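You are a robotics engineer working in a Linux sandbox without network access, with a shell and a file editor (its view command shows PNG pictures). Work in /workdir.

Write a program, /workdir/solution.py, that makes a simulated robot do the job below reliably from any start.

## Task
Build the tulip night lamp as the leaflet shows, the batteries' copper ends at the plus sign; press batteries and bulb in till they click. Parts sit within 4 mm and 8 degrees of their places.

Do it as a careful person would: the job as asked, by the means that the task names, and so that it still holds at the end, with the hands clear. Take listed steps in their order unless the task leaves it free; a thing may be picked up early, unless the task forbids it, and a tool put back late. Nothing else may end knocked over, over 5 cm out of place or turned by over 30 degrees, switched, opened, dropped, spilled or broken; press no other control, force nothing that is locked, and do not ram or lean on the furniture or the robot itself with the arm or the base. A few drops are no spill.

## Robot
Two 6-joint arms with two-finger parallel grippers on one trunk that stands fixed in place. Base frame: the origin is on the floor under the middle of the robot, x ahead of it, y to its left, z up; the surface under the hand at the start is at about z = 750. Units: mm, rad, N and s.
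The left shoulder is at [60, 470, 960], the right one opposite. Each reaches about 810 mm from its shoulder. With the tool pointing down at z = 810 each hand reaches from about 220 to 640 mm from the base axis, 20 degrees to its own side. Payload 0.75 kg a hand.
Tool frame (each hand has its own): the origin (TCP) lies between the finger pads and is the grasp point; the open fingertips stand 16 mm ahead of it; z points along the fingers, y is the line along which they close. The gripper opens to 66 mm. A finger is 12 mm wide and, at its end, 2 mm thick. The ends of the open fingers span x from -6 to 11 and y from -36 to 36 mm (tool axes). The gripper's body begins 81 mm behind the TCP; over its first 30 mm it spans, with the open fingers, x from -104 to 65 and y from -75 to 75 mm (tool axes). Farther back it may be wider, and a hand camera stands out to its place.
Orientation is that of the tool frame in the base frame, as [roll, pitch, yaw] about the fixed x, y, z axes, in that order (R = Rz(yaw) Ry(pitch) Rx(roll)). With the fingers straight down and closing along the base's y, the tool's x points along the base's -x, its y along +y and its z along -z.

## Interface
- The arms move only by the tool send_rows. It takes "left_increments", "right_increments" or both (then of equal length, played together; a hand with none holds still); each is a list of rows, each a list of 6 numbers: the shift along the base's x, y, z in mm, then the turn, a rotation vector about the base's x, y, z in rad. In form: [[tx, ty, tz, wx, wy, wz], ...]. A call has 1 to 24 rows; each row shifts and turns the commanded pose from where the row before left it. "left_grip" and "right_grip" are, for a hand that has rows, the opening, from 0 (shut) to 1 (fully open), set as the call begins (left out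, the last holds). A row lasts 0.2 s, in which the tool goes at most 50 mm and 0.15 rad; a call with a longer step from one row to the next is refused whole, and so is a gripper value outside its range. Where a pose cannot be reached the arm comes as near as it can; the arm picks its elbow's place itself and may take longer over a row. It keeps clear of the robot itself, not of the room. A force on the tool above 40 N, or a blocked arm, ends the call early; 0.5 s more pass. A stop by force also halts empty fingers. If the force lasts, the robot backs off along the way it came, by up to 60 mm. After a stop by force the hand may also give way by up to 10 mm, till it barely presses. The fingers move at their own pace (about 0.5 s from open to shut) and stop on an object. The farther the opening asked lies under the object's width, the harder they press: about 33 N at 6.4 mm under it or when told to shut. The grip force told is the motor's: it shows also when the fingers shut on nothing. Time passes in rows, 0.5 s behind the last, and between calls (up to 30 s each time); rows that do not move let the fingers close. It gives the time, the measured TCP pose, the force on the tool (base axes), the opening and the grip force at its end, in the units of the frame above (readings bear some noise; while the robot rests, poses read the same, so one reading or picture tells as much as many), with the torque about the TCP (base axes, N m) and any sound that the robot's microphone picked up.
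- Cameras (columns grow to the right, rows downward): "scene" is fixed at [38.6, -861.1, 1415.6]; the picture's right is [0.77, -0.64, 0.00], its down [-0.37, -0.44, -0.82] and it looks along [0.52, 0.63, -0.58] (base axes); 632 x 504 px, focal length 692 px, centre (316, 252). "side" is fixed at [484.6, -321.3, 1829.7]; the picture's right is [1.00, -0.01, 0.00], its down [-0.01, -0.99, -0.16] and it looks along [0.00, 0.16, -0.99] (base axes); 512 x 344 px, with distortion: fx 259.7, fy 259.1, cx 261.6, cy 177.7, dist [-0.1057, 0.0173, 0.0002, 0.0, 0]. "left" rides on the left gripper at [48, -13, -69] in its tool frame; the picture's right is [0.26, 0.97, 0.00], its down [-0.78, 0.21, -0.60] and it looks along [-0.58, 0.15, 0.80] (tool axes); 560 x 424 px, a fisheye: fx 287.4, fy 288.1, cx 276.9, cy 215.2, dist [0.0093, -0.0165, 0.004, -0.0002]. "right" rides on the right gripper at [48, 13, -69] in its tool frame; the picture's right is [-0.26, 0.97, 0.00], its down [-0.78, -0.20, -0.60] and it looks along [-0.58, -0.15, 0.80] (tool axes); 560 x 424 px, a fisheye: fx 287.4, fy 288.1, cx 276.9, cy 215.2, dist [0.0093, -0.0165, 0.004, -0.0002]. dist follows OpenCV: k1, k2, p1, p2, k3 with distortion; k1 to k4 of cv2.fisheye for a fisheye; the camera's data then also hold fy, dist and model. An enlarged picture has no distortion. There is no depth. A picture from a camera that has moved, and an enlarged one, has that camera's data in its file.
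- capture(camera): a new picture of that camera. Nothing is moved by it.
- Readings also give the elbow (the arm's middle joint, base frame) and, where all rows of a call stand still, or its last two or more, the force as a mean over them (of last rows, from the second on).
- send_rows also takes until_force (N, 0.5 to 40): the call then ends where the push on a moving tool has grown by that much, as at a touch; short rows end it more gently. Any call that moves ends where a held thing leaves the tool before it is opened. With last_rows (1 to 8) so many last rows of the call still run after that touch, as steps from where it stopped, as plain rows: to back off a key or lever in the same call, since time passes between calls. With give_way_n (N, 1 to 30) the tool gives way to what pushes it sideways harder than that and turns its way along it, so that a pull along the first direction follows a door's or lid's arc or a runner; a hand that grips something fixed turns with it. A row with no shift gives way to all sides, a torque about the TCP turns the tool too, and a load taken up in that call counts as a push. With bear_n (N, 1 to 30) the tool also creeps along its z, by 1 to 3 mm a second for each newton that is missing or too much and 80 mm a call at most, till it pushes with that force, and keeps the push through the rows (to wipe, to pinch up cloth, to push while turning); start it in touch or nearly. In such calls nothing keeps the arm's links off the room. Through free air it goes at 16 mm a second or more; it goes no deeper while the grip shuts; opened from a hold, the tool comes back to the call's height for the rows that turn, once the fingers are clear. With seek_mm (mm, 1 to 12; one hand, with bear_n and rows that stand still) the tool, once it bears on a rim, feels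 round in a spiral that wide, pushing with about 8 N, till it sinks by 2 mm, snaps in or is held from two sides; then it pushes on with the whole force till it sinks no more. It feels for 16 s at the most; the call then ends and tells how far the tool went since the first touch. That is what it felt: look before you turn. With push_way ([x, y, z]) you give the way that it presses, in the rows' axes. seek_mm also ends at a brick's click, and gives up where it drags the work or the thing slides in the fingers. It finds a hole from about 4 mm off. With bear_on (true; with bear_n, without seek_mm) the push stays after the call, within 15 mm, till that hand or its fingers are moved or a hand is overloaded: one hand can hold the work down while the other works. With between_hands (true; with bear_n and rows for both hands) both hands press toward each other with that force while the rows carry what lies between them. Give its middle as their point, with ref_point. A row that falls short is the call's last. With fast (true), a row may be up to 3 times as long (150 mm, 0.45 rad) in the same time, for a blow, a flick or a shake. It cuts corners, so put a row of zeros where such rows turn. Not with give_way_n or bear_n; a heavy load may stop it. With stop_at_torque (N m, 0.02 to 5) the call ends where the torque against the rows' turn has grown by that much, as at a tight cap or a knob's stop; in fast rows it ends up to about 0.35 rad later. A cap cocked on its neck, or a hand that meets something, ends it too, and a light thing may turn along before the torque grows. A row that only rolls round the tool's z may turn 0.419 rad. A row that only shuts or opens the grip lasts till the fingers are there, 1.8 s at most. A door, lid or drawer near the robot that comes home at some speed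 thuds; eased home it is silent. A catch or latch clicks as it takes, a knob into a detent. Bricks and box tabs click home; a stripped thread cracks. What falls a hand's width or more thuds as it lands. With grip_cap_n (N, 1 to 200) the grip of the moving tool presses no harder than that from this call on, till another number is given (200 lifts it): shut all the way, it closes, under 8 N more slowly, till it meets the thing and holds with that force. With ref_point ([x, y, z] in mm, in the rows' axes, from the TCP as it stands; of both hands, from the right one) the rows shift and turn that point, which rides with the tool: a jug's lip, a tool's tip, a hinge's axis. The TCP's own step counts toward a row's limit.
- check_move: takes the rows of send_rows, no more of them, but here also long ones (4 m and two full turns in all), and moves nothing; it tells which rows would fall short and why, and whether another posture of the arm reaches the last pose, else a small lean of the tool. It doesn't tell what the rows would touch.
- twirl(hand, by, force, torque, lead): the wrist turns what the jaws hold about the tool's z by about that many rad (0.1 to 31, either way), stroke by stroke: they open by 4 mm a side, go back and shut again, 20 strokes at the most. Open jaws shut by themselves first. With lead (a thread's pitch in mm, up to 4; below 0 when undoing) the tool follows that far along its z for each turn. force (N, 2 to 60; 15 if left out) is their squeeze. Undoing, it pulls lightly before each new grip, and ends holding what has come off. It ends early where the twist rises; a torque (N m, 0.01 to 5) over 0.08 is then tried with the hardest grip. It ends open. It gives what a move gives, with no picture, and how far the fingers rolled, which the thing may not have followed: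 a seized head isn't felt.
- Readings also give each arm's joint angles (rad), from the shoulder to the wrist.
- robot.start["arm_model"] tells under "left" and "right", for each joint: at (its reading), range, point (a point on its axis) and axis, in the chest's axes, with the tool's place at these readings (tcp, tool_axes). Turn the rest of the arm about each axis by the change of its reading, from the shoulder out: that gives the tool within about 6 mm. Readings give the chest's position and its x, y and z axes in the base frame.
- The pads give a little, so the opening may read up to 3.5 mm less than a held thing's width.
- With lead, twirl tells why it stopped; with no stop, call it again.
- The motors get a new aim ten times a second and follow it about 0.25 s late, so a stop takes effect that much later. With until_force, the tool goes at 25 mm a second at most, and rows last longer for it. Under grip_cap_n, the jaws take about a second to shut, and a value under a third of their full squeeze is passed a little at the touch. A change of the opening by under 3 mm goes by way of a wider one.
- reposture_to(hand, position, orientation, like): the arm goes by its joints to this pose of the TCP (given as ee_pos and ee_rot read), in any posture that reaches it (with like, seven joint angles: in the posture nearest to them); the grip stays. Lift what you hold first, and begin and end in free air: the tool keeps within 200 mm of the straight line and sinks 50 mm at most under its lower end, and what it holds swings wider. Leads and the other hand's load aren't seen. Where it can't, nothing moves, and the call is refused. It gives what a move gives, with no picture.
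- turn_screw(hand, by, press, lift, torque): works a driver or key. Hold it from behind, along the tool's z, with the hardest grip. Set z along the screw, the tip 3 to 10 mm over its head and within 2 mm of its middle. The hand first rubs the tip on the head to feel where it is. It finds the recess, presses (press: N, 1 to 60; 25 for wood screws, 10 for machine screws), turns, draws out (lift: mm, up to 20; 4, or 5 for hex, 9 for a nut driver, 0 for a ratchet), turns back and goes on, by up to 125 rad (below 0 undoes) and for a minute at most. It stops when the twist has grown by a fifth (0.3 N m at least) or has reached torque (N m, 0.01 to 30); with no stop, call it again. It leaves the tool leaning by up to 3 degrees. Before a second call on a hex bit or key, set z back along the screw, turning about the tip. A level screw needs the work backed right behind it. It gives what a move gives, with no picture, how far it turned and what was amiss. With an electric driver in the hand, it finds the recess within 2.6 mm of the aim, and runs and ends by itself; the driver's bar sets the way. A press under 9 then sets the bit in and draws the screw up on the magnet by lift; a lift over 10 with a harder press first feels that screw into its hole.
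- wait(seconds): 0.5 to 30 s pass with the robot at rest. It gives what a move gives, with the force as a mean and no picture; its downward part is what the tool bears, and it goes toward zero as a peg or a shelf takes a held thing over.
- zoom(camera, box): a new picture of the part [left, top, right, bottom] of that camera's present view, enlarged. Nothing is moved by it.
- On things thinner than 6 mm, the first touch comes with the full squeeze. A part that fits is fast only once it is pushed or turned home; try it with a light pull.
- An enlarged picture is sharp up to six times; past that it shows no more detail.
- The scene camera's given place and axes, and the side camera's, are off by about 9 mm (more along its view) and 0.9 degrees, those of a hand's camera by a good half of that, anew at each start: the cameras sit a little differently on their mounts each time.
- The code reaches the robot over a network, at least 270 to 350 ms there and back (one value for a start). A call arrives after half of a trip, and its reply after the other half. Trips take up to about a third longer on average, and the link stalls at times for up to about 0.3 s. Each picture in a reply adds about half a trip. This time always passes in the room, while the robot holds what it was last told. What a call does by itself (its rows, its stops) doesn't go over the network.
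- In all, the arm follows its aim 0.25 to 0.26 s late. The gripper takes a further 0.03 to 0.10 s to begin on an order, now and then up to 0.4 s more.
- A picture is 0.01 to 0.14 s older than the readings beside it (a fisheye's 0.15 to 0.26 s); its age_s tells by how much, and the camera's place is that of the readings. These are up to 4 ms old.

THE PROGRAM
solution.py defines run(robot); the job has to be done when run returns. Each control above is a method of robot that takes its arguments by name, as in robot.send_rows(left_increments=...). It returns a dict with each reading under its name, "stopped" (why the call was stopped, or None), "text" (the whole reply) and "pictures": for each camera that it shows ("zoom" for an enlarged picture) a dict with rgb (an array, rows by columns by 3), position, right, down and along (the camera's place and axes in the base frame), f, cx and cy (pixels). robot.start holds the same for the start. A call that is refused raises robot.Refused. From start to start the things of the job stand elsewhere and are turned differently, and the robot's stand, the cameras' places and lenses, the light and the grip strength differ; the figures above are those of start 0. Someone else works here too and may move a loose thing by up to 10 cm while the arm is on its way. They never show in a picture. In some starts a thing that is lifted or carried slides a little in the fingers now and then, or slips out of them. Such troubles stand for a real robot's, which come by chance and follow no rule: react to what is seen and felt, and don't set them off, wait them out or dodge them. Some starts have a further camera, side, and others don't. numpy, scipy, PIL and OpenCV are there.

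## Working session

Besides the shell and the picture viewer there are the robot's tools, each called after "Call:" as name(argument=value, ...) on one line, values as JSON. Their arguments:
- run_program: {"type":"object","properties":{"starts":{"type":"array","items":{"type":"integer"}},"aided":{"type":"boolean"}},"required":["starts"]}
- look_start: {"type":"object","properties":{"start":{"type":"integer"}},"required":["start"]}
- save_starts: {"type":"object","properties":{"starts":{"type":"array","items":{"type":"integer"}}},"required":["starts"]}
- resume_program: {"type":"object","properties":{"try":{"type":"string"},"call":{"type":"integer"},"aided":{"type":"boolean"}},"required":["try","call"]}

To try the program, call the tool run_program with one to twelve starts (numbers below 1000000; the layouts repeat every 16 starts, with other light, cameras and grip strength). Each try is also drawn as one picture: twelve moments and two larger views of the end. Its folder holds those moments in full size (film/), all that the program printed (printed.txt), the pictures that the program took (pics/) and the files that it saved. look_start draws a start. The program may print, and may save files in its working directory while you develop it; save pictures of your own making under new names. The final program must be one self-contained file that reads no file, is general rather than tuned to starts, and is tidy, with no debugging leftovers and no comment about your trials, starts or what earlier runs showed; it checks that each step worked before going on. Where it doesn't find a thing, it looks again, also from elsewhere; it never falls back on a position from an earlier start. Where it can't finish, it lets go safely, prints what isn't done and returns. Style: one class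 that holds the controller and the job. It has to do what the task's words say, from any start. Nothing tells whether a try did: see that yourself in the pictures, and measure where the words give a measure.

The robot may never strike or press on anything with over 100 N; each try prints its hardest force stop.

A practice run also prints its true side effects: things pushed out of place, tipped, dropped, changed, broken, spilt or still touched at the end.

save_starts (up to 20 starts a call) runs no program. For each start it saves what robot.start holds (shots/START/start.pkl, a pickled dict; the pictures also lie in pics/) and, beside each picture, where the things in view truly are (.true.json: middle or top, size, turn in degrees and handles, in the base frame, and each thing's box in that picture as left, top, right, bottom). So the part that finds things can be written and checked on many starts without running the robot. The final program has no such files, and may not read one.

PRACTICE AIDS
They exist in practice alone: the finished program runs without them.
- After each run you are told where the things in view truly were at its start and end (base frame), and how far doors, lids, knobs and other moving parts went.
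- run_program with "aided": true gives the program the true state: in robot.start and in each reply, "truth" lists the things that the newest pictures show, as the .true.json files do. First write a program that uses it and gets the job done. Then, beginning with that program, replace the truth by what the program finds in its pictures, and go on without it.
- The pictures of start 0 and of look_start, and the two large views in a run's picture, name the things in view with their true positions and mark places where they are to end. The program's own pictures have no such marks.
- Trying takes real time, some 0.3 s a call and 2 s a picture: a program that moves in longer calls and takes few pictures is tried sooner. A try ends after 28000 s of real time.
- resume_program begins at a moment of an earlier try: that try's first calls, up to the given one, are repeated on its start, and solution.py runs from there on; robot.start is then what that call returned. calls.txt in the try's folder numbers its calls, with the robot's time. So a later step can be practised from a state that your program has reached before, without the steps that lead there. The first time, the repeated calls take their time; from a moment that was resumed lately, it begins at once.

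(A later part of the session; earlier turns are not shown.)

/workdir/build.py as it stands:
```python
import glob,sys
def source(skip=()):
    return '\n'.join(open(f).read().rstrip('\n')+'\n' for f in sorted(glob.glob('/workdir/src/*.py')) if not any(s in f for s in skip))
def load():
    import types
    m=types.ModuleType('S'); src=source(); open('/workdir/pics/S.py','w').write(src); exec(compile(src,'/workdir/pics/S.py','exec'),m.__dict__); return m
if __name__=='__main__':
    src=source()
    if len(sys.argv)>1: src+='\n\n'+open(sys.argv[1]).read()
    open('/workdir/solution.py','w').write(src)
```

```bash
cd /workdir && cat src/d_vision.py src/e_reach.py
```

```text
# ---------------------------------------------------------------- pictures


def ramp(x, zero, one):
    return np.clip((x - zero) / (one - zero), 0, 1)


def band(x, a, b, c, d):
    return ramp(x, a, b) * ramp(x, d, c)


COLOURS = {
    'wood': lambda h, s, v: band(h, 14, 22, 42, 52) * ramp(s, .22, .36) * ramp(v, .08, .16),
    'black': lambda h, s, v: ramp(s, .42, .25) * ramp(v, .5, .35),
    'red': lambda h, s, v: band(h, -20, -10, 8, 16) * ramp(s, .45, .6) * ramp(v, .12, .2),
    'green': lambda h, s, v: band(h, 75, 90, 130, 145) * ramp(s, .2, .32) * ramp(v, .05, .1),
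    'stem': lambda h, s, v: band(h, 112, 128, 165, 178) * ramp(s, .2, .35) * ramp(v, .04, .09),
    'hole': lambda h, s, v: ramp(v, .2, .1),
    'teal': lambda h, s, v: band(h, 162, 174, 198, 210) * ramp(s, .22, .38) * ramp(v, .06, .12),
    'copper': lambda h, s, v: band(h, 0, 8, 23, 29) * ramp(s, .42, .58) * ramp(v, .12, .22),
    'pink': lambda h, s, v: band(h, -48, -38, -14, -4) * ramp(s, .18, .3) * ramp(v, .1, .2),
    'gold': lambda h, s, v: band(h, 28, 36, 55, 68) * ramp(s, .35, .5) * ramp(v, .12, .22),
    'cream': lambda h, s, v: band(h, 36, 43, 65, 85) * band(s, .05, .12, .4, .55) * ramp(v, .25, .42),
    'white': lambda h, s, v: ramp(s, .2, .1) * ramp(v, .25, .42),
    'any': lambda h, s, v: .6 + 0 * v,
}


def member(colour, rgb):
    """How well each pixel fits a colour's name, from 0 to 1."""
    h, s, v = cv2.split(cv2.cvtColor(rgb.astype(np.float32) / 255, cv2.COLOR_RGB2HSV))
    return COLOURS[colour](np.where(h > 270, h - 360, h), s, v).astype(np.float32)


def lens_of(picture):
    return Record(f=np.array([picture['f'], picture.get('fy', picture['f'])]),
                  centre=np.array([picture['cx'], picture['cy']]),
                  k=np.array(picture['dist']) if picture.get('model') == 'fisheye' else None)


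def camera_of(picture):
    u, _, vt = np.linalg.svd(np.array([picture[axis] for axis in ('right', 'down', 'along')]).T)
    return pose(u @ vt, picture['position'])


def bend(k, t):
    return t * (1 + t ** 2 * (k[0] + t ** 2 * (k[1] + t ** 2 * (k[2] + t ** 2 * k[3]))))


def project(lens, points):
    """Pixels of points given in the camera's axes."""
    flat, depth = points[..., :2], points[..., 2:]
    if lens.k is None:
        return flat / np.maximum(depth, 1e-3) * lens.f + lens.centre
    r = np.linalg.norm(flat, axis=-1, keepdims=True) + 1e-9
    return flat / r * bend(lens.k, np.arctan2(r, depth)) * lens.f + lens.centre


def pixels_of(view, points):
    return project(view.lens, apply(inv(view.T), points))


def rays_of(view, pixels):
    """Directions of sight, in the base frame."""
    flat = (np.asarray(pixels, float) - view.lens.centre) / view.lens.f
    r = np.linalg.norm(flat, axis=-1, keepdims=True) + 1e-9
    t = np.arctan(r) if view.lens.k is None else r - (bend(view.lens.k, r) - r)
    return np.concatenate([flat / r * np.sin(t), np.cos(t)], -1) @ view.T[:3, :3].T


def on_level(view, pixels, z):
    rays = rays_of(view, pixels)
    return view.T[:3, 3] + rays * (z - view.T[2, 3]) / np.minimum(rays[..., 2:], -1e-3)


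def sample(image, pixels, outside=None):
    at = np.asarray(pixels, np.float32)
    border = dict(borderMode=cv2.BORDER_REPLICATE) if outside is None else dict(borderValue=outside)
    return cv2.remap(image, at[..., 0], at[..., 1], cv2.INTER_LINEAR, **border)


def covered(view, pixels):
    """Whether pixels lie outside the picture or behind the fingers."""
    return sample(view.mask, pixels, 1.) > .3


# ---------------------------------------------------------------- fitting a shape to pictures

FINEST = .7


def find_edges(view, shape, T, reach, others):
    """For each point of the shape's outline, the likeliest edge within reach pixels across it."""
    seen = inv(view.T) @ T
    points, tangents, ways, colours = outline(shape, inv(seen)[:3, 3], [(s, inv(T) @ P) for s, P in others])
    pixels = project(view.lens, apply(seen, points))
    keep = ~covered(view, pixels[None])[0] if len(points) else np.zeros(0, bool)
    if keep.sum() < 8:
        return None
    points, tangents, ways, colours, pixels = (a[keep] for a in (points, tangents, ways, colours, pixels))
    across = unit(project(view.lens, apply(seen, points + .05 * tangents)) - pixels)[:, ::-1] * (1, -1)
    across *= np.sign(((project(view.lens, apply(seen, points + .05 * ways)) - pixels) * across).sum(1))[:, None]
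    offsets = np.arange(-int(2 * reach) - 7, int(2 * reach) + 8) / 2
    tone = sample(view.tone, pixels[:, None] + across[:, None] * offsets[None, :, None])
    fits = np.zeros(tone.shape[:2], np.float32)
    for colour in set(colours):
        fits[colours == colour] = member(colour, tone[colours == colour])
    slope = np.linalg.norm(tone[:, 7:-3] - tone[:, 3:-7], axis=2)
    worth = (slope / (slope + 12) * fits[:, :-10] * (1 - .7 * fits[:, 10:]))[:, 1:-1]
    worth *= (slope[:, 1:-1] >= slope[:, :-2]) & (slope[:, 1:-1] > slope[:, 2:])
    offsets = offsets[6:-6]
    best, row = np.argmax(worth * np.exp(-.7 * (offsets / reach) ** 2), 1), np.arange(len(points))
    a, b, c = (slope[row, best + i] for i in range(3))
    offset = offsets[best] + np.clip(.25 * (a - c) / np.minimum(a - 2 * b + c, -1e-6), -.25, .25)
    return Record(points=points, across=across, colours=colours, worth=worth[row, best],
                  targets=pixels + across * offset[:, None])


def misfit(view, edges, T):
    """The edges' distances from the outline, and how these change with the shape's pose."""
    seen = inv(view.T) @ T
    pixels = project(view.lens, apply(seen, edges.points))
    moved = project(view.lens, apply(seen, edges.points + .01 * np.eye(3)[:, None]))
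    G = ((moved - pixels) * edges.across).sum(2).T / .01
    return ((edges.targets - pixels) * edges.across).sum(1), np.hstack([G, np.cross(edges.points, G)])


def coarser(view, point, grain):
    """The view with pixels no finer than grain mm at the point; its own grain is told."""
    own = np.linalg.norm(point - view.T[:3, 3]) / view.lens.f[0]
    k = min(1., own / grain)
    tone, mask = (cv2.resize(image, None, fx=k, fy=k, interpolation=cv2.INTER_AREA)
                  for image in (view.tone, view.mask))
    lens = Record(f=view.lens.f * k, centre=(view.lens.centre + .5) * k - .5, k=view.lens.k)
    return Record(lens=lens, T=view.T, tone=tone, mask=mask, grain=own / k)


def fit(views, shape, T, error, spreads, around=None, others=(), play=0.):
    """The shape's pose that best explains the edges in the views, from a pose T that is up to error mm off.

    The pose is drawn toward the pose around, which is trusted to the six spreads along and about its own
    axes. Each camera may be off sideways by play, and along its view by some more.
    """
    around = T if around is None else around
    trust = np.diag(1 / np.asarray(spreads, float) ** 2)
    slips = [np.zeros(3) for _ in views]
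    for reach in [error, *np.geomspace(error, FINEST, 2 + int(1.6 * np.log(error / FINEST))), FINEST]:
        scaled = [coarser(view, T[:3, 3], reach / 4) for view in views]
        found = [find_edges(view, shape, shifted(T, slip), max(2.5, reach / view.grain), others)
                 for view, slip in zip(scaled, slips)]
        for width in (2.5, 1.5, 1.):
            off = inv(around) @ T
            B = np.kron(np.eye(2), off[:3, :3])
            seen, pull, parts = np.zeros((6, 6)), -B.T @ trust @ untwist(off), {}
            for i, (view, edges) in enumerate(zip(scaled, found)):
                if edges is None:
                    continue
                r, J = misfit(view, edges, shifted(T, slips[i]))
                edges.good = (abs(r) < max(1.3, .45 / view.grain)) & (edges.worth > .07)
                w = np.minimum(3 * edges.worth, 1) / (1 + (r / width) ** 2) ** 2 / shape.doubt
                H, b = J.T @ (J * w[:, None]), J.T @ (w * (r + J[:, :3] @ T[:3, :3].T @ slips[i]))
                if play:
                    sight = apply(inv(T), view.T[:3, 3])
                    loose = play ** 2 * np.eye(3) + .008 ** 2 * np.outer(sight, sight)
                    gain = np.linalg.inv(H[:3, :3] + np.linalg.inv(loose))
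                    parts[i] = gain @ b[:3], gain @ H[:3]
                    H, b = H - H[:, :3] @ parts[i][1], b - H[:, :3] @ parts[i][0]
                seen, pull = seen + H, pull + b
            step = np.linalg.solve(seen + B.T @ trust @ B, pull)
            for i, (start, rate) in parts.items():
                slips[i] = T[:3, :3] @ (start - rate @ step)
            T = T @ twist(step)
    shares = [0. if e is None else e.good.mean() for e in found]
    counts = [0 if e is None else int(e.good.sum()) for e in found]
    return Record(T=T, shares=shares, share=shares[0], count=counts[0], seen=seen, edges=found, slips=slips, scaled=scaled)


def likeness(view, shape, poses, width):
    """How well the shape's colours fill its outline, for many poses that look much alike."""
    seen = inv(view.T) @ np.asarray(poses)
    points, _, ways, colours = outline(shape, inv(seen[len(seen) // 2])[:3, 3])
    pick = slice(None, None, max(1, len(points) // 120))
    points, ways, colours = points[pick], ways[pick], colours[pick]
    blur = max(.6, width / 2 * view.lens.f[0] / np.linalg.norm(seen[len(seen) // 2, :3, 3]))
    total = np.zeros(len(seen))
    for colour in set(colours):
        image = cv2.GaussianBlur(member(colour, view.tone) * (1 - view.mask), (0, 0), blur)
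        for sign in (1, -1):
            at = (points - sign * width * ways)[colours == colour]
            pixels = project(view.lens, np.einsum('kij,nj->kni', seen[:, :3, :3], at) + seen[:, None, :3, 3])
            total += sign * sample(image, pixels, 0.).sum(1)
    return total / max(1, len(points))



def search(view, shape, T, error):
    """The pose within error mm of T, as the view sees it, at which the shape's colours match best."""
    axes = frame(T[:3, 3] - view.T[:3, 3])
    while error > 3:
        steps = np.linspace(-error, error, 13)
        poses = [shifted(T, axes @ by) for by in product(steps, steps, steps[2::4])]
        T = poses[np.argmax(likeness(coarser(view, T[:3, 3], error / 16), shape, poses, min(error / 5, shape.thick)))]
        error /= 3
    return T

# ---------------------------------------------------------------- the gripper and the room around it

OPEN = 66.
FINGER = [np.array([(-6, 0, 16), (11, 0, 16), (11, 3, 16), (-6, 3, 16), (-30, 4, -54), (20, 2, -40), (20, 22, -40),
                    (-20, 22, -54)], float),
          np.array([(x, y, z) for x, z in ((15, -36), (27, -41), (29, -48), (22, -58), (20, -66), (-28, -66), (-28, -54))
                    for y in (2, 24)], float)]


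def blend(points, count):
    """Points along all straight lines between the given ones."""
    share = np.linspace(0, 1, count)[:, None, None, None]
    return (points[:, None] * share + points[None] * (1 - share)).reshape(-1, points.shape[1])


def finger_mask(lens, mount, gap, size):
    """The pixels of a hand's camera that its fingers or its lens's rim cover."""
    mask = np.ones(size, np.uint8)
    cv2.circle(mask, tuple(int(c) for c in lens.centre), 296, 0, -1)
    for corners, side in product(FINGER, (-1, 1)):
        pixels = project(lens, apply(inv(mount), blend((corners + Y * gap / 2) * (1, side, 1), 7)))
        cv2.fillConvexPoly(mask, cv2.convexHull(np.round(pixels).astype(np.int32)), 1)
    return cv2.dilate(mask, np.ones((5, 5), np.uint8)).astype(np.float32)


@lru_cache
def gripper(gap):
    """Balls (x, y, z, radius) that fill the gripper, in the tool's axes."""
    finger = [(x, gap / 2 + 1 + (16 - z) * .2, z, 1 + (16 - z) * .2) for z in (15, 12, 8, 2, -6, -16, -30, -46, -62)
              for x in np.linspace(-5 - (16 - z) * .15, 9, 4 if z > 0 else 2)]
    body = [(0, y, -98, 24) for y in (-54, -27, 0, 27, 54)] + [(x, y, -104, 24) for x in (-82, -48) for y in (-8, 8)]
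    body += [(46, y, -84, 22) for y in (-10, 10)] + [(0, 0, z, 44) for z in (-130, -165, -200)]
    return np.vstack([finger, np.array(finger) * (1, -1, 1, 1), body])


def arm_balls(hand, q, balls):
    """The tool's balls and those of the forearm, in the base frame."""
    T, _, points = chain(hand, q)
    forearm = np.c_[np.linspace(points[3], points[2], 6)[1:], np.full(5, 42)]
    return np.vstack([np.c_[apply(T, balls[:, :3]), balls[:, 3]], forearm])


def room(balls, things, floor=TABLE, enough=40.):
    """For each set of balls, the least gap to the floor and the things."""
    gaps = np.minimum(balls[..., 2] - balls[..., 3] - floor, enough)
    for thing in things:
        local = apply(inv(thing.T), balls[..., :3])
        for part in SHAPES[thing.kind].pieces:
            near = np.linalg.norm(local - part.centre, axis=-1) - balls[..., 3] - part.radius < gaps
            gaps[near] = np.minimum(gaps[near], distance(part, local[near]) - balls[near, 3])
    return gaps.min(-1)


def strain(hand, T):
    """The joint angles for a tool pose and how awkward they are; over 50 means out of reach."""
    q = inverse(hand, T)
    stretch = np.linalg.norm(T[:3, 3] - HAND * T[:3, 2] - shoulder(hand))
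    slack = np.minimum(q - LOWEST, HIGHEST - q)
    if stretch > 596 or slack.min() < 0:
        return q, 100.
    return q, (max(0, stretch - 555) / 25) ** 2 + (np.maximum(0, 1 - slack / .35) ** 2).sum() * 2 + .05 * q[3:] @ (q[3:] * (2, 0, 1))


def dead_band(hand, q):
    """How far each joint's aim runs ahead of it before it moves."""
    T, _, points = chain(hand, q)
    lever = np.hypot(*(points[3] + 80 * T[:3, 2] - shoulder(hand))[:2])
    return np.array([2.4, 6.5 + lever / 65, 6, 3.8, 4, 2.6]) / 1000


def between(A, B, share):
    return pose(rot(rotvec(B[:3, :3] @ A[:3, :3].T) * share) @ A[:3, :3], A[:3, 3] + (B[:3, 3] - A[:3, 3]) * share)


def sweep(hand, vias, step):
    """Joint angles through the vias, setting off and stopping gently, with at most step mm from one to the next."""
    path = []
    for a, b in zip(vias, vias[1:]):
        poses = [forward(hand, q) for q in np.linspace(a, b, 7)]
        length = 6 * max(np.linalg.norm(untwist(inv(A) @ B) * [1, 1, 1, 260, 260, 260]) for A, B in zip(poses, poses[1:]))
        count = int(np.ceil(length / step)) + 2 * (length > .1)
        pace = np.minimum(np.minimum(np.arange(count), np.arange(count)[::-1]) + 1, 3)
        path += [a + (b - a) * share for share in np.cumsum(pace) / max(1, pace.sum())]
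    return path
```

```bash
cd /workdir && cat src/f_job.py dev.py
```

```text
# ---------------------------------------------------------------- the job

ERROR_SPREADS = np.array([.012, .012, .012, .05, .05, .05, 4, 4, 4, .01, .01, .01])


class LampBuilder:
    """Moves the arms, keeps track of the things on the table and builds the lamp."""

    def __init__(self, robot):
        self.robot = robot
        self.arms = {hand: Record(slack=np.zeros(6), error=np.zeros(12), held=None) for hand in SIDE}
        self.things = [Record(kind='stand', T=np.eye(4))]
        self.floor = 945.
        self.sightings = []
        self.random = np.random.default_rng(0)
        self.read(robot.start)
        for hand, arm in self.arms.items():
            picture = robot.start['pictures'][hand]
            arm.lens, arm.size = lens_of(picture), picture['rgb'].shape[:2]
            arm.mount = inv(forward(hand, arm.q)) @ camera_of(picture)

    # ------------------------------------------------------------ moving

    def read(self, reply):
        self.reply = reply
        for hand, arm in self.arms.items():
            R = Rotation.from_euler('xyz', reply[hand + '_ee_rot']).as_matrix()
            arm.q, arm.gap = inverse(hand, pose(R, reply[hand + '_ee_pos'])), reply[hand + '_finger_gap']

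    def joints(self, hand):
        return self.arms[hand].q + self.arms[hand].error[:6]

    def tool(self, hand):
        return forward(hand, self.joints(hand))

    def mount(self, hand):
        return self.arms[hand].mount @ twist(self.arms[hand].error[6:])

    def send(self, hand, rows, **options):
        """Plays rows on one arm; gives the reason if they were stopped."""
        for first in range(0, len(rows), 24):
            self.read(self.robot.send_rows(**{hand + '_increments': np.round(rows[first:first + 24], 5).tolist()},
                                           **options))
            if self.reply['stopped']:
                return self.reply['stopped']
        return None

    def follow(self, hand, path, **options):
        """Runs through joint angles; each joint's aim leads by its dead band, so that it does not stick."""
        arm = self.arms[hand]
        q, aim, rows = arm.q, forward(hand, arm.q + arm.slack), []
        for goal in np.array(path) - arm.error[:6]:
            moves = abs(goal - q) > 5e-4
            arm.slack = np.where(moves, np.sign(goal - q) * dead_band(hand, goal), arm.slack)
            q, before = np.where(moves, goal, q), aim
            aim = forward(hand, q + arm.slack)
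            row = np.r_[aim[:3, 3] - before[:3, 3], rotvec(aim[:3, :3] @ before[:3, :3].T)]
            count = int(max(np.linalg.norm(row[:3]) / 48, np.linalg.norm(row[3:]) / .145)) + 1
            rows += [row / count] * count
        return self.send(hand, rows + [np.zeros(6)], **options)

    def slide(self, hand, goal, step=8., **options):
        """Moves the tool along a straight line."""
        start = self.tool(hand)
        count = int(np.linalg.norm(untwist(inv(start) @ goal) * [1, 1, 1, 200, 200, 200]) / step) + 1
        return self.follow(hand, [inverse(hand, between(start, goal, k / count)) for k in range(1, count + 1)], **options)

    def settle(self, hand, goal, within=.6, point=(0, 0, 0)):
        """Corrects the tool's pose in free air until a point that rides with it is where the goal puts it."""
        for _ in range(5):
            now = self.tool(hand)
            if (np.linalg.norm(apply(now, point) - apply(goal, point)) < within
                    and np.linalg.norm(untwist(inv(now) @ goal)[3:]) < within / 60):
                return
            self.slide(hand, goal)

    def balls(self, hand, gap=None):
        return gripper(round(self.arms[hand].gap if gap is None else gap))

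    def clearance(self, hand, postures, floor):
        """For each posture, the least gap between the arm with its load and everything else."""
        other = OTHER[hand]
        own = np.array([arm_balls(hand, q, self.balls(hand)) for q in postures])
        theirs = arm_balls(other, self.joints(other), self.balls(other))
        own_large, theirs = own[:, own[0, :, 3] > 4], theirs[theirs[:, 3] > 4]
        apart = np.linalg.norm(own_large[:, :, None, :3] - theirs[:, :3], axis=3) - own_large[:, :, None, 3] - theirs[:, 3]
        things = [thing for thing in self.things if thing is not self.arms[hand].held]
        return np.minimum(room(own, things, floor), apart.min((1, 2)) - 25)

    def raised(self, hand, q, level):
        """The posture with the tool lifted to a level, and drawn in as far as that takes."""
        T = forward(hand, q)
        if T[2, 3] >= level:
            return q
        inward = unit((shoulder(hand) - T[:3, 3]) * (1, 1, 0))
        for back in range(0, 200, 10):
            lifted, cost = strain(hand, shifted(T, Z * (level - T[2, 3]) + inward * back))
            if cost < 50:
                break
        return np.clip(lifted, LOWEST, HIGHEST)

    def travel(self, hand, goal):
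        """Goes to a posture through free air, by the lowest way that keeps clear."""
        start, routes = self.joints(hand), []
        ends = self.clearance(hand, [start, goal], self.floor)
        for level in range(790, 1200, 25):
            path = sweep(hand, [start, self.raised(hand, start, level), self.raised(hand, goal, level), goal], 28)
            if not path:
                return
            places = np.array([forward(hand, q)[:3, 3] for q in path])
            wanted = np.minimum(25, np.minimum(*(end - 2 + .15 * np.linalg.norm(places - forward(hand, q)[:3, 3], axis=1)
                                                 for end, q in zip(ends, (start, goal)))))
            routes.append((min(0, (self.clearance(hand, path, self.floor) - wanted).min()), -level, path))
            if routes[-1][0] == 0:
                break
        self.follow(hand, max(routes)[2])

    def grip(self, hand, gap, **options):
        return self.send(hand, np.zeros((3, 6)), **{hand + '_grip': float(np.clip(gap / OPEN, 0, 1))}, **options)

    # ------------------------------------------------------------ looking

    def look(self, hand, point=None, radius=None):
        """A view from a hand's camera: the whole of it, or enlarged on a ball around the point."""
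        arm = self.arms[hand]
        view = Record(hand=hand, q=arm.q, lens=arm.lens, T=self.tool(hand) @ self.mount(hand),
                      mask=finger_mask(arm.lens, self.mount(hand), arm.gap, arm.size))
        if point is None:
            picture = self.robot.capture(camera=hand)['pictures'][hand]
        else:
            half = np.clip(arm.lens.f[0] * np.arctan2(radius, np.linalg.norm(point - view.T[:3, 3])), 40, 200)
            centre = np.clip(pixels_of(view, point), half, np.array(arm.size[::-1]) - half)
            box_ = [int(c) for c in np.r_[centre - half, centre + half]]
            picture = self.robot.zoom(camera=hand, box=box_)['pictures']['zoom']
            view.lens = lens_of(picture)
            grid = np.stack(np.meshgrid(*(np.arange(n) for n in picture['rgb'].shape[1::-1])), -1)
            view.mask = sample(view.mask, project(arm.lens, rays_of(view, grid) @ view.T[:3, :3]), 1.)
        view.tone = cv2.GaussianBlur(picture['rgb'].astype(np.float32), (0, 0), .6)
        return view

    def vantages(self, hand, point, size, near, far, aside=0.):
        """Free postures from which the camera sees the point past the fingers, each with its strain and its ray."""
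        mount, found = self.mount(hand), []
        heading = np.arctan2(*(point - shoulder(hand))[1::-1])
        low, high = np.array([(-2.6, 2.6), (-.5, 1.), (-.4, .4), (-aside, aside), (-.4 - aside / 4, -.35), (near, far)]).T
        for yaw, tilt, lean, across, down, reach in self.random.uniform(low, high, (700, 6)):
            R = rot(Z * (heading + yaw)) @ rot([lean, -tilt, 0]) @ DOWN
            ray = R @ mount[:3, :3] @ unit(np.array([across, down, 1]))
            q, cost = strain(hand, pose(R, point - reach * ray - R @ mount[:3, 3]))
            if cost < 50 and point[0] - ray[0] * (point[2] - 840) / ray[2] > 200 + size:
                found.append(Record(q=q, cost=cost, ray=ray, reach=reach))
        gaps = self.clearance(hand, [v.q for v in found], self.floor) if found else []
        return [v for v, gap in zip(found, gaps) if gap > 20]

    # ------------------------------------------------------------ calibration

    def mismatch(self, sighting, error, T):
        camera = forward(sighting.hand, sighting.q + error[:6]) @ self.arms[sighting.hand].mount @ twist(error[6:])
        return sighting.weight @ untwist(inv(camera @ sighting.seen) @ T)

    def adjust(self):
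        """Solves for both arms' joint offsets and camera mounts, and the landmarks' places, from all sightings."""
        marks = list({id(s.mark): s.mark for s in self.sightings}.values())

        def unpack(x):
            places = {id(mark): pose(rot(Z * yaw), (a, b, TABLE)) for mark, (a, b, yaw) in zip(marks, x[24:].reshape(-1, 3))}
            return dict(zip(SIDE, x[:24].reshape(2, 12) * ERROR_SPREADS)), places

        def residuals(x):
            errors, places = unpack(x)
            return np.concatenate([x[:24]] + [self.mismatch(s, errors[s.hand], places[id(s.mark)]) for s in self.sightings])

        start = [self.arms[hand].error / ERROR_SPREADS for hand in SIDE] + [np.r_[m.T[:2, 3], yaw_of(m.T)] for m in marks]
        errors, places = unpack(least_squares(residuals, np.concatenate(start), method='lm', ftol=1e-4).x)
        for hand in SIDE:
            self.arms[hand].error = errors[hand]
        for mark in marks:
            mark.T = places[id(mark)]

    def note_sighting(self, view, mark, result):
        noise = np.linalg.inv(result.seen / 8 + 1e-6 * np.eye(6)) + np.diag([.4] * 3 + [.003] * 3) ** 2
        self.sightings.append(Record(hand=view.hand, q=view.q, mark=mark, seen=inv(view.T) @ result.T,
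                                     weight=np.linalg.cholesky(np.linalg.inv(noise)).T))
        self.adjust()

    def sensitivity(self, hand, q, T):
        """How a sighting of a landmark at T changes with each of the arm's errors and with the landmark's place."""
        error = self.arms[hand].error
        seen = inv(forward(hand, q + error[:6]) @ self.mount(hand)) @ T
        sighting = Record(hand=hand, q=q, seen=seen, weight=np.diag([2.] * 3 + [200.] * 3))
        return np.array([self.mismatch(sighting, error + d * ERROR_SPREADS * 1e-3, T) * 1e3 for d in np.eye(12)]
                        + [sighting.weight[i] * size for i, size in ((0, 100), (1, 100), (5, 1))]).T

    def calibrate(self, hand, mark, count):
        """Looks at a landmark from the postures that tell most about the arm's errors."""
        shape = SHAPES[mark.kind]
        radius = shape.pieces[0].radius
        for _ in range(count):
            known = np.eye(15) + sum(J.T @ J for J in [np.zeros((6, 15))] + [self.sensitivity(hand, s.q, mark.T) for s in self.sightings if s.hand == hand])
            doubt = np.linalg.inv(known)
            options = [v for v in self.vantages(hand, mark.T[:3, 3], 70, 230, 450, .5) if v.ray[2] < -.5 and v.cost < 3]
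            for v in options:
                J = self.sensitivity(hand, v.q - self.arms[hand].error[:6], mark.T)
                v.spread = J @ doubt @ J.T
                v.worth = np.linalg.slogdet(np.eye(6) + v.spread)[1] - .4 * abs(v.q - self.joints(hand)).max()
            best = max(options, key=lambda v: v.worth)
            error = np.clip(np.sqrt(np.trace(best.spread[:3, :3])), 8, 45)
            self.travel(hand, best.q)
            view = self.look(hand, mark.T[:3, 3] + 20 * Z, radius + error)
            result = fit([view], shape, search(view, shape, mark.T, error), 6, [error] * 3 + [error / 200] * 3, mark.T)
            self.trace('cal', view, shape, result, error)
            if result.share > .72:
                self.note_sighting(view, mark, result)
import build, pickle, numpy as np, cv2, time, sys
from PIL import Image
S=build.load(); globals().update({k:v for k,v in S.__dict__.items() if not k.startswith('__')})
np.set_printoptions(precision=2,suppress=True,linewidth=200,legacy='1.25')
def mkview(p,mask=None,T=None):
    m=np.zeros(p['rgb'].shape[:2],np.float32) if mask is None else mask.astype(np.float32)
    return Record(lens=lens_of(p),T=camera_of(p) if T is None else T,tone=cv2.GaussianBlur(p['rgb'].astype(np.float32),(0,0),.6),mask=m,rgb=p['rgb'])
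def draw(v,edges,T=None,k=1,crop=None):
    im=cv2.resize((255*(np.clip(v.tone,0,255)/255)**.8).astype(np.uint8),None,fx=k,fy=k,interpolation=cv2.INTER_CUBIC)
    if edges is None: return im
    uv=pixels_of(v,apply(T,edges.points))
    for p,g in zip(uv,edges.good): cv2.circle(im,tuple(int(round(x)) for x in (p+.5)*k-.5),1,(0,255,255) if g else (255,0,0),-1)
    if crop:
        c=((uv.min(0)+uv.max(0))/2*k); r=max(np.ptp(uv,axis=0).max()*k*.6,30)
        im=cv2.warpAffine(im,np.array([[crop/2/r,0,crop/2-c[0]*crop/2/r],[0,crop/2/r,crop/2-c[1]*crop/2/r]]),(crop,crop),flags=cv2.INTER_AREA)
    return im
def sheet(ims,cols,name='pics/m.png'):
    h=max(i.shape[0] for i in ims); w=max(i.shape[1] for i in ims); M=np.zeros(((len(ims)+cols-1)//cols*h,cols*w,3),np.uint8)
    for k,i in enumerate(ims): M[k//cols*h:k//cols*h+i.shape[0],k%cols*w:k%cols*w+i.shape[1]]=i
    Image.fromarray(M).save(name)
def tune(make,par,free,cases,spreads,rounds=3,reaches=(3,2,2),minshare=.6):
    """cases: list of [views,T]; refines parameters of make(**par)"""
    from scipy.spatial import cKDTree
    for it in range(rounds):
        shape=make(**par); alts=[make(**{**par,k:par[k]+.02}) for k in free]; H=np.eye(len(free))*.5; b=np.zeros(len(free)); sh=[]
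        for c in cases:
            f=fit(c[0],shape,c[1],reaches,spreads); c[1]=f.T; sh.append(f.share)
            Hc=np.zeros((6+len(free),)*2); bc=np.zeros(6+len(free)); Hc[:6,:6]=np.diag(1/np.array(spreads,float)**2)
            for v,e,s in zip(c[0],f.edges,f.shares):
                if e is None or s<minshare: continue
                r,J=misfit(v,e,f.T); eye=apply(inv(f.T),v.T[:3,3]); cols=[]
                for a in alts:
                    P=outline(a,eye)[0]; d,i=cKDTree(P).query(e.points); cols.append(((P[i]-e.points)*J[:,:3]).sum(1)/.02*(d<.1))
                J=np.c_[J,np.array(cols).T]; w=np.minimum(3*e.worth,1)/(1+r**2)**2; Hc+=J.T@(J*w[:,None]); bc+=J.T@(w*r)
            g=Hc[6:,:6]@np.linalg.inv(Hc[:6,:6]); H+=Hc[6:,6:]-g@Hc[:6,6:]; b+=bc[6:]-g@bc[:6]
        x=np.linalg.solve(H,b)
        for k,d in zip(free,x): par[k]=round(par[k]+float(np.clip(d,-1,1)),2)
        print('share %.2f'%np.mean(sh),{k:par[k] for k in free})
    return par

import json,glob
def loadpic(f):
    p=json.load(open(f[:-4]+'.json')); p['rgb']=np.array(Image.open(f).convert('RGB')); return p
class Fake:
    def __init__(s,start): s.start=start
def builder(start):
    return LampBuilder(Fake(pickle.load(open(f'shots/{start}/start.pkl','rb'))))
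def review(b,hand,p):
    arm=b.arms[hand]; arm.q=inverse(hand,camera_of(p)@inv(arm.mount))
    class R:
        def zoom(s,**k): return dict(pictures=dict(zoom=p))
        def capture(s,**k): return dict(pictures={hand:p})
    b.robot=R(); return b.look(hand) if 'model' in p else b.look(hand,np.zeros(3),10)
def show(v,shape,T,k=1,crop=None,others=()):
    f=fit([v],shape,T,FINEST,[1e-3]*3+[1e-5]*3,others=others); return draw(v,f.edges[0],T,k,crop)
def rect(v,T,xr,yr,k=10,grid=5):
    xs=np.arange(xr[0],xr[1],1/k); ys=np.arange(yr[1],yr[0],-1/k)
    uv=pixels_of(v,apply(T,np.stack(np.broadcast_arrays(xs[None],ys[:,None],0.),-1))).astype(np.float32)
    im=(255*(np.clip(cv2.remap(v.tone,uv[...,0],uv[...,1],cv2.INTER_CUBIC),0,255)/255.)**.8).astype(np.uint8)
    for x in range(int(np.ceil(xr[0]/grid))*grid,int(xr[1]),grid):
        for y in range(int(np.ceil(yr[0]/grid))*grid,int(yr[1]),grid):
            cv2.drawMarker(im,(int(round((x-xr[0])*k)),int(round((yr[1]-y)*k))),(0,255,255) if x%(2*grid)==0 and y%(2*grid)==0 else (0,100,255),cv2.MARKER_CROSS,5,1)
        if x%(2*grid)==0: cv2.putText(im,str(x),(int((x-xr[0])*k)-6,10),0,0.4,(255,255,0))
    for y in range(int(np.ceil(yr[0]/2/grid))*2*grid,int(yr[1]),2*grid): cv2.putText(im,str(y),(0,int((yr[1]-y)*k)+3),0,0.4,(255,255,0))
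    return im
def side(v,T):
    a=T[:3,2]; n=v.T[:3,3]-T[:3,3]; n=unit(n-a*(n@a)); return pose(np.stack([np.cross(a,n),a,n],1),T[:3,3])
def drawfit(r,i,size=400):
    v,e=r.scaled[i],r.edges[i]
    return draw(v,e,shifted(r.T,r.slips[i]),max(1,int(900/v.tone.shape[0])),size) if e is not None else np.zeros((size,size,3),np.uint8)
def tune(make,par,free,cases,spreads,rounds=3,error=1.5,play=.7):
    from scipy.spatial import cKDTree
    for it in range(rounds):
        shape=make(**par); alts=[make(**{**par,k:par[k]+.02}) for k in free]; n=len(free); H=np.eye(n)*2.; b=np.zeros(n); sh=[]
        for c in cases:
            f=fit(c[0],shape,c[1],error,spreads,play=play); c[1]=f.T; sh+=f.shares; m=len(c[0])
            Hc=np.zeros((n+6+3*m,)*2); bc=np.zeros(n+6+3*m); Hc[n:n+6,n:n+6]=np.diag(1/np.array(spreads,float)**2); Hc[n+6:,n+6:]=np.eye(3*m)/play**2*10
            for i,(v,e) in enumerate(zip(f.scaled,f.edges)):
                if e is None or f.shares[i]<.3: continue
                T=shifted(f.T,f.slips[i]); r,J=misfit(v,e,T); eye=apply(inv(T),v.T[:3,3]); A=np.zeros((len(r),n+6+3*m))
                for j,a in enumerate(alts):
                    P=outline(a,eye)[0]; d,k=cKDTree(P).query(e.points); A[:,j]=((P[k]-e.points)*J[:,:3]).sum(1)/.02*(d<.1)
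                A[:,n:n+6]=J; A[:,n+6+3*i:n+9+3*i]=J[:,:3]; bc[n+6+3*i:n+9+3*i]-=f.T[:3,:3].T@f.slips[i]/play**2*10
                w=np.minimum(3*e.worth,1)/(1+(r/2.5)**2)**2; Hc+=A.T@(A*w[:,None]); bc+=A.T@(w*r)
            g=Hc[:n,n:]@np.linalg.inv(Hc[n:,n:]); H+=Hc[:n,:n]-g@Hc[n:,:n]; b+=bc[:n]-g@bc[n:]
        for k,d in zip(free,np.linalg.solve(H,b)): par[k]=round(par[k]+float(np.clip(d,-1,1)),2)
    print(np.round(sh,2),{k:par[k] for k in free})
    return par
```

```bash
cd /workdir && cat x1.py && cat a12.py a13.py && cat a11.py && cat build.py && cat shots/0/pics/*scene*.true.json | head -c 2500
```

```text
import pickle
np.set_printoptions(precision=2,suppress=True,linewidth=200,legacy='1.25')
KIND={'wooden lamp foot':'foot','green moss deck':'deck','pink chenille tulip':'tulip','clear dome':'dome','pink bow ring':'ring','teal battery':'battery','plug-in bulb':'bulb','tulip board':'board'}
def slim(v): return dict(hand=v.hand,q=v.q,lens=vars(v.lens),T=v.T,tone=np.round(v.tone).astype(np.uint8),mask=v.mask>.5)
class Dev(LampBuilder):
    log=[]
    def trace(self,tag,view,shape,result,*a):
        print(tag,view.hand,'share %.2f'%result.share,result.count,'moved',untwist(inv(self.cur.T)@result.T)*[1,1,1,57,57,57],*a)
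def run(robot):
    b=Dev(robot); tr=[t for t in robot.start['truth'] if t['name'] in KIND]; print([t['name'] for t in tr])
    get=lambda k:[t for t in tr if KIND[t['name']]==k]
    def mk(k): t=get(k)[0]; return Record(kind=k,T=pose(rot(Z*np.radians(t['yaw'])),[*t['centre'][:2],750]))
    foot,board=mk('foot'),mk('board'); F0=foot.T; B0=board.T
    SHAPES['leaf']=solid([box((540,-330,750),(800,230,1150),None)],0,0)
    b.things+=[foot,board,Record(kind='leaf',T=np.eye(4))]
    park={'left':pose(rot(Z*-.6)@DOWN,[280,380,1060]),'right':pose(rot(Z*.6)@DOWN,[280,-400,1060])}
    b.travel('left',inverse('left',park['left']))
    b.cur=foot; b.calibrate('right',foot,9); b.cur=board; b.calibrate('right',board,2)
    b.travel('right',inverse('right',park['right']))
    board=Record(kind='board',T=board.T); b.cur=board; b.calibrate('left',board,8)
    foot2=Record(kind='foot',T=foot.T); b.cur=foot2; b.calibrate('left',foot2,3); print('left sees foot',untwist(inv(foot.T)@foot2.T),'board',untwist(inv(b.things[2].T)@board.T))
    W={'right':foot.T@inv(F0),'left':board.T@inv(B0)}
    for h in SIDE: print(h,b.arms[h].error*([57.3]*6+[1]*3+[57.3]*3))
    for s in b.sightings: print(s.hand,s.mark.kind,b.mismatch(s,b.arms[s.hand].error,s.mark.T))
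    print('foot',untwist(inv(F0)@foot.T),'board',untwist(inv(B0)@board.T))
    b.travel('left',inverse('left',park['left']))
    for t in tr:
        if KIND[t['name']] in('tulip','dome'): b.things.append(Record(kind=KIND[t['name']],T=pose(p=[*t['centre'][:2],t['foot_top_z'][0]])))
    b.floor=800; out=[]; cur='right'
    for k,R,d in (('foot',75,170),('deck',65,160),('dome',100,260),('ring',30,130),('bulb',30,130),('battery',32,130),('tulip',60,170)):
        t=get(k)[0]; c=np.array(t['centre']); h='right' if c[1]<20 else 'left'; c=apply(W[h],c)
        if h!=cur: b.travel(cur,inverse(cur,park[cur])); cur=h
        V=[v for v in b.vantages(h,c,20,d,d*1.4)+b.vantages(h,c,20,d,d*1.4) if v.cost<3]; used=[]
        for n in range(5):
            v=max(V,key=lambda v:min([angle(v.ray,u) for u in used],default=v.ray[2])-.05*v.cost); used.append(v.ray)
            b.travel(h,v.q); e0=untwist(inv(b.tool(h))@forward(h,v.q))[:3]
            out.append(dict(kind=k,truth=t,W=W[h],view=slim(b.look(h,c,R)))); print(k,h,v.ray,'miss',e0)
    b.travel(cur,inverse(cur,park[cur]))
    G=pose(rot(Z*1.2)@DOWN,[300,-60,960]); b.travel('right',inverse('right',G))
    for gap in (66,20):
        b.grip('right',gap)
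        for yaw in (0,1.57):
            P=pose(rot(Z*yaw)@DOWN,[300,-60,960]); b.travel('right',inverse('right',P)); c=apply(b.tool('right'),[0,0,-50])
            V=b.vantages('left',c,0,280,380)+b.vantages('left',c,0,280,380); v=min(V,key=lambda v:angle(v.ray,-Y)+.05*v.cost); b.travel('left',v.q)
            out.append(dict(kind='gripper',gap=b.arms['right'].gap,tool=b.tool('right'),view=slim(b.look('left',c,120))))
    b.travel('left',inverse('left',park['left']))
    for h in SIDE:
        P=pose(rot(Z*SIDE[h]*1.2)@DOWN,apply(board.T,[0,-20,120])); P=pose(rot(Z*SIDE[h]*1.2)@DOWN,apply(board.T,[SIDE[h]*40,-20,150])); b.travel(h,inverse(h,P))
        for gap in (66,30,14):
            b.grip(h,gap); out.append(dict(kind='own',gap=b.arms[h].gap,mount=b.mount(h),view=slim(b.look(h))))
        b.grip(h,66)
        for d in ([0,0,-20],[2,0,0],[0,2,0],[-2,0,0],[0,-2,0],[0,0,3],[0,0,-3],[0,0,-10],[0,0,15]):
            goal=shifted(b.tool(h),d); s=''
            for i in range(3): b.slide(h,goal,3); s+=str(b.tool(h)[:3,3]-goal[:3,3])
            print(h,d,s)
        b.travel(h,inverse(h,park[h]))
    pickle.dump(dict(out=out,ss=[dict(hand=s.hand,q=s.q,seen=s.seen,weight=s.weight,kind=s.mark.kind) for s in b.sightings],foot=foot.T,board=board.T),open('log.pkl','wb'))
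from dev import *
D=pickle.load(open('runs/007_start4/log.pkl','rb'))
def vw(d): return Record(lens=Record(**d['lens']),T=d['T'],tone=d['tone'].astype(np.float32),mask=d['mask'].astype(np.float32),hand=d['hand'])
if __name__=='__main__':
    ims=[cv2.resize((255*(e['view']['tone']/255)**.75*(1-.3*e['view']['mask'][...,None]*[0,1,1])).astype(np.uint8),(240,240),interpolation=cv2.INTER_AREA) for e in D['out'] if e['kind'] not in('gripper','own')]
    sheet([ims[i*5+j] for j in range(5) for i in range(7)],7)
from a12 import *
P={}; ims=[]
for kind in ('bulb','battery','tulip','dome','deck','ring','foot'):
    E=[e for e in D['out'] if e['kind']==kind]; V=[vw(e['view']) for e in E]; t=E[0]['truth']; c=apply(E[0]['W'],t['centre']); sh=SHAPES[kind]
    mid={'bulb':23,'battery':0,'tulip':52.5,'dome':84,'deck':12.5,'ring':7.5,'foot':21.5}[kind]; best=None
    if kind in('bulb','battery'): Rs=[frame([np.cos(a),np.sin(a),0]) for a in np.arange(36)*np.pi/18]
    else: Rs=[rot(Z*np.radians(t['yaw']))]
    Ts=[pose(R,c-R@Z*mid+(R@Y*5 if kind=='ring' else 0)) for R in Rs]
    T=max(Ts,key=lambda T:sum(likeness(coarser(v,c,.5),sh,[T],2)[0] for v in V))
    sp=[10]*3+([.2,.2,.2] if kind in('bulb','battery') else [.05,.05,.1] if kind=='tulip' else [.005,.005,.1])
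    r=fit(V,sh,T,5,sp,play=.7); r=fit(V,sh,r.T,2,sp,play=.7); print(kind,np.round(r.shares,2),r.T[:3,3],r.T[:3,2],np.linalg.norm(r.slips,axis=1)); P[kind]=r.T
    i=int(np.argmin([abs(unit(v.T[:3,3]-c)@r.T[:3,2]) for v in V])); T=shifted(r.T,r.slips[i]); v=V[i]
    if kind=='bulb': ims.append(rect(v,side(v,T),(-14,14),(-4,50),12))
    if kind=='battery': ims.append(rect(v,side(v,T),(-14,14),(-27,27),12))
    if kind=='tulip': ims.append(rect(v,side(v,T),(-17,17),(55,110),11))
    if kind=='dome': ims+=[rect(v,side(v,T),(-20,20),(130,175),8),rect(v,side(v,T),(-62,62),(-10,175),3.3,10)]
    if kind=='ring':
        i=int(np.argmin([unit(v.T[:3,3]-c)@r.T[:3,1] for v in V])); T=shifted(r.T,r.slips[i])
        ims.append(np.vstack([rect(V[i],T@pose(rot(X*np.pi/2),(0,-22.5,0)),(-25,25),(-4,20),8),rect(V[4],shifted(r.T,r.slips[4])@pose(p=Z*15),(-25,25),(-28,17),8)]))
pickle.dump(P,open('pics/poses7.pkl','wb'))
H=max(i.shape[0] for i in ims); Image.fromarray(np.hstack([np.pad(i,((0,H-i.shape[0]),(0,2),(0,0))) for i in ims])).save('pics/m.png')
from dev import *
np.set_printoptions(precision=1,suppress=True,linewidth=220,formatter={'float':lambda x:'%5.0f'%x})
L=pickle.load(open('runs/008_start4/log.pkl','rb')); p=None; R=[]
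def fuse(r):
    q=np.delete(r['right_joint angles'],2); T=forward('right',q); M=pose(Rotation.from_euler('xyz',r['right_ee_rot']).as_matrix(),r['right_ee_pos'])
    d=np.r_[M[:3,3]-T[:3,3],rotvec(M[:3,:3]@T[:3,:3].T)]; R.append(d); w=np.r_[[1/.12]*3,[1/.002]*3]
    return q+np.linalg.lstsq(np.vstack([jacobian('right',q)*w[:,None],np.eye(6)/.00053]),np.r_[d*w,np.zeros(6)],rcond=None)[0]
for e in L[:104]:
    e['q']=fuse(e['r'])
    if p is not None:
        if e['tag']=='far': print('far')
        else: print('%-4s'%e['tag'],e['n'],(e['aim']-p['aim'])[[0,1,2,4]]*1e3,(e['q']-p['q'])*1e3,(e['aim']-e['q'])*1e3)
    p=e
print((np.mean(R,0)*[1,1,1,1e3,1e3,1e3]).round(2).tolist(),(np.std(R,0)*[1,1,1,1e3,1e3,1e3]).round(2).tolist())
import glob,sys
def source(skip=()):
    return '\n'.join(open(f).read().rstrip('\n')+'\n' for f in sorted(glob.glob('/workdir/src/*.py')) if not any(s in f for s in skip))
def load():
    import types
    m=types.ModuleType('S'); src=source(); open('/workdir/pics/S.py','w').write(src); exec(compile(src,'/workdir/pics/S.py','exec'),m.__dict__); return m
if __name__=='__main__':
    src=source()
    if len(sys.argv)>1: src+='\n\n'+open(sys.argv[1]).read()
    open('/workdir/solution.py','w').write(src)
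{"time_s": 0.0, "things": [{"name": "wooden lamp foot", "centre": [574.0, -199.0, 771.0], "size": [132.0, 132.0, 43.0], "yaw": -176.0, "tilt": 0, "foot_top_z": [750.0, 793.0], "box": [268, 251, 353, 322]}, {"name": "green moss deck", "centre": [432.0, -387.0, 770.0], "size": [112.0, 112.0, 25.0], "yaw": -43.0, "tilt": 0, "foot_top_z": [758.0, 783.0], "box": [275, 369, 361, 435]}, {"name": "pink chenille tulip", "centre": [469.0, 109.0, 810.0], "size": [26.0, 26.0, 105.0], "yaw": -85.0, "tilt": 3, "foot_top_z": [757.0, 864.0], "box": [143, 181, 157, 226]}, {"name": "pink chenille tulip", "centre": [476.0, 34.0, 810.0], "size": [26.0, 26.0, 105.0], "yaw": -85.0, "tilt": 3, "foot_top_z": [757.0, 864.0], "box": [168, 196, 183, 243]}, {"name": "pink chenille tulip", "centre": [483.0, -40.0, 810.0], "size": [26.0, 26.0, 105.0], "yaw": -85.0, "tilt": 3, "foot_top_z": [757.0, 864.0], "box": [196, 213, 212, 261]}, {"name": "clear dome", "centre": [485.0, -574.0, 842.0], "size": [111.0, 111.0, 168.0], "yaw": -80.0, "tilt": 0, "foot_top_z": [758.0, 925.0], "box": [407, 364, 515, 504]}, {"name": "pink bow ring", "centre": [578.0, -63.0, 757.0], "size": [44.0, 35.0, 15.0], "yaw": 49.0, "tilt": 0, "foot_top_z": [750.0, 765.0], "box": [252, 244, 274, 262]}, {"name": "teal battery", "centre": [376.0, 168.0, 757.0], "size": [50.0, 14.0, 14.0], "yaw": 165.0, "tilt": 0, "foot_top_z": [750.0, 764.0], "box": [79, 232, 109, 246]}, {"name": "teal battery", "centre": [416.0, -211.0, 757.0], "size": [50.0, 14.0, 14.0], "yaw": 26.0, "tilt": 0, "foot_top_z": [750.0, 764.0], "box": [219, 326, 244, 353]}, {"name": "plug-in bulb", "centre": [341.0, -239.0, 757.0], "size": [16.0, 16.0, 46.0], "yaw": 136.0, "tilt": 85, "foot_top_z": [746.0, 768.0], "box": [192, 359, 206, 387]}, {"name": "tulip board",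 "centre": [434.0, 30.0, 764.0], "size": [240.0, 170.0, 28.0], "yaw": -85.0, "tilt": 0, "foot_top_z": [750.0, 778.0], "box": [80, 217, 245, 319]}, {"name": "green floral tape roll", "centre": [610.0, 295.0, 756.0], "size": [62.0, 62.0, 12.0], "yaw": -90.0, "tilt": 0, "foot_top_z": [750.0, 762.0], "box": [157, 164, 188, 183]}]}
```

```bash
cd /workdir && python3 a12.py && ls start0/pics
```

```text
000_left.json
000_left.png
000_right.json
000_right.png
000_scene.json
000_scene.png
000_side.json
000_side.png
```

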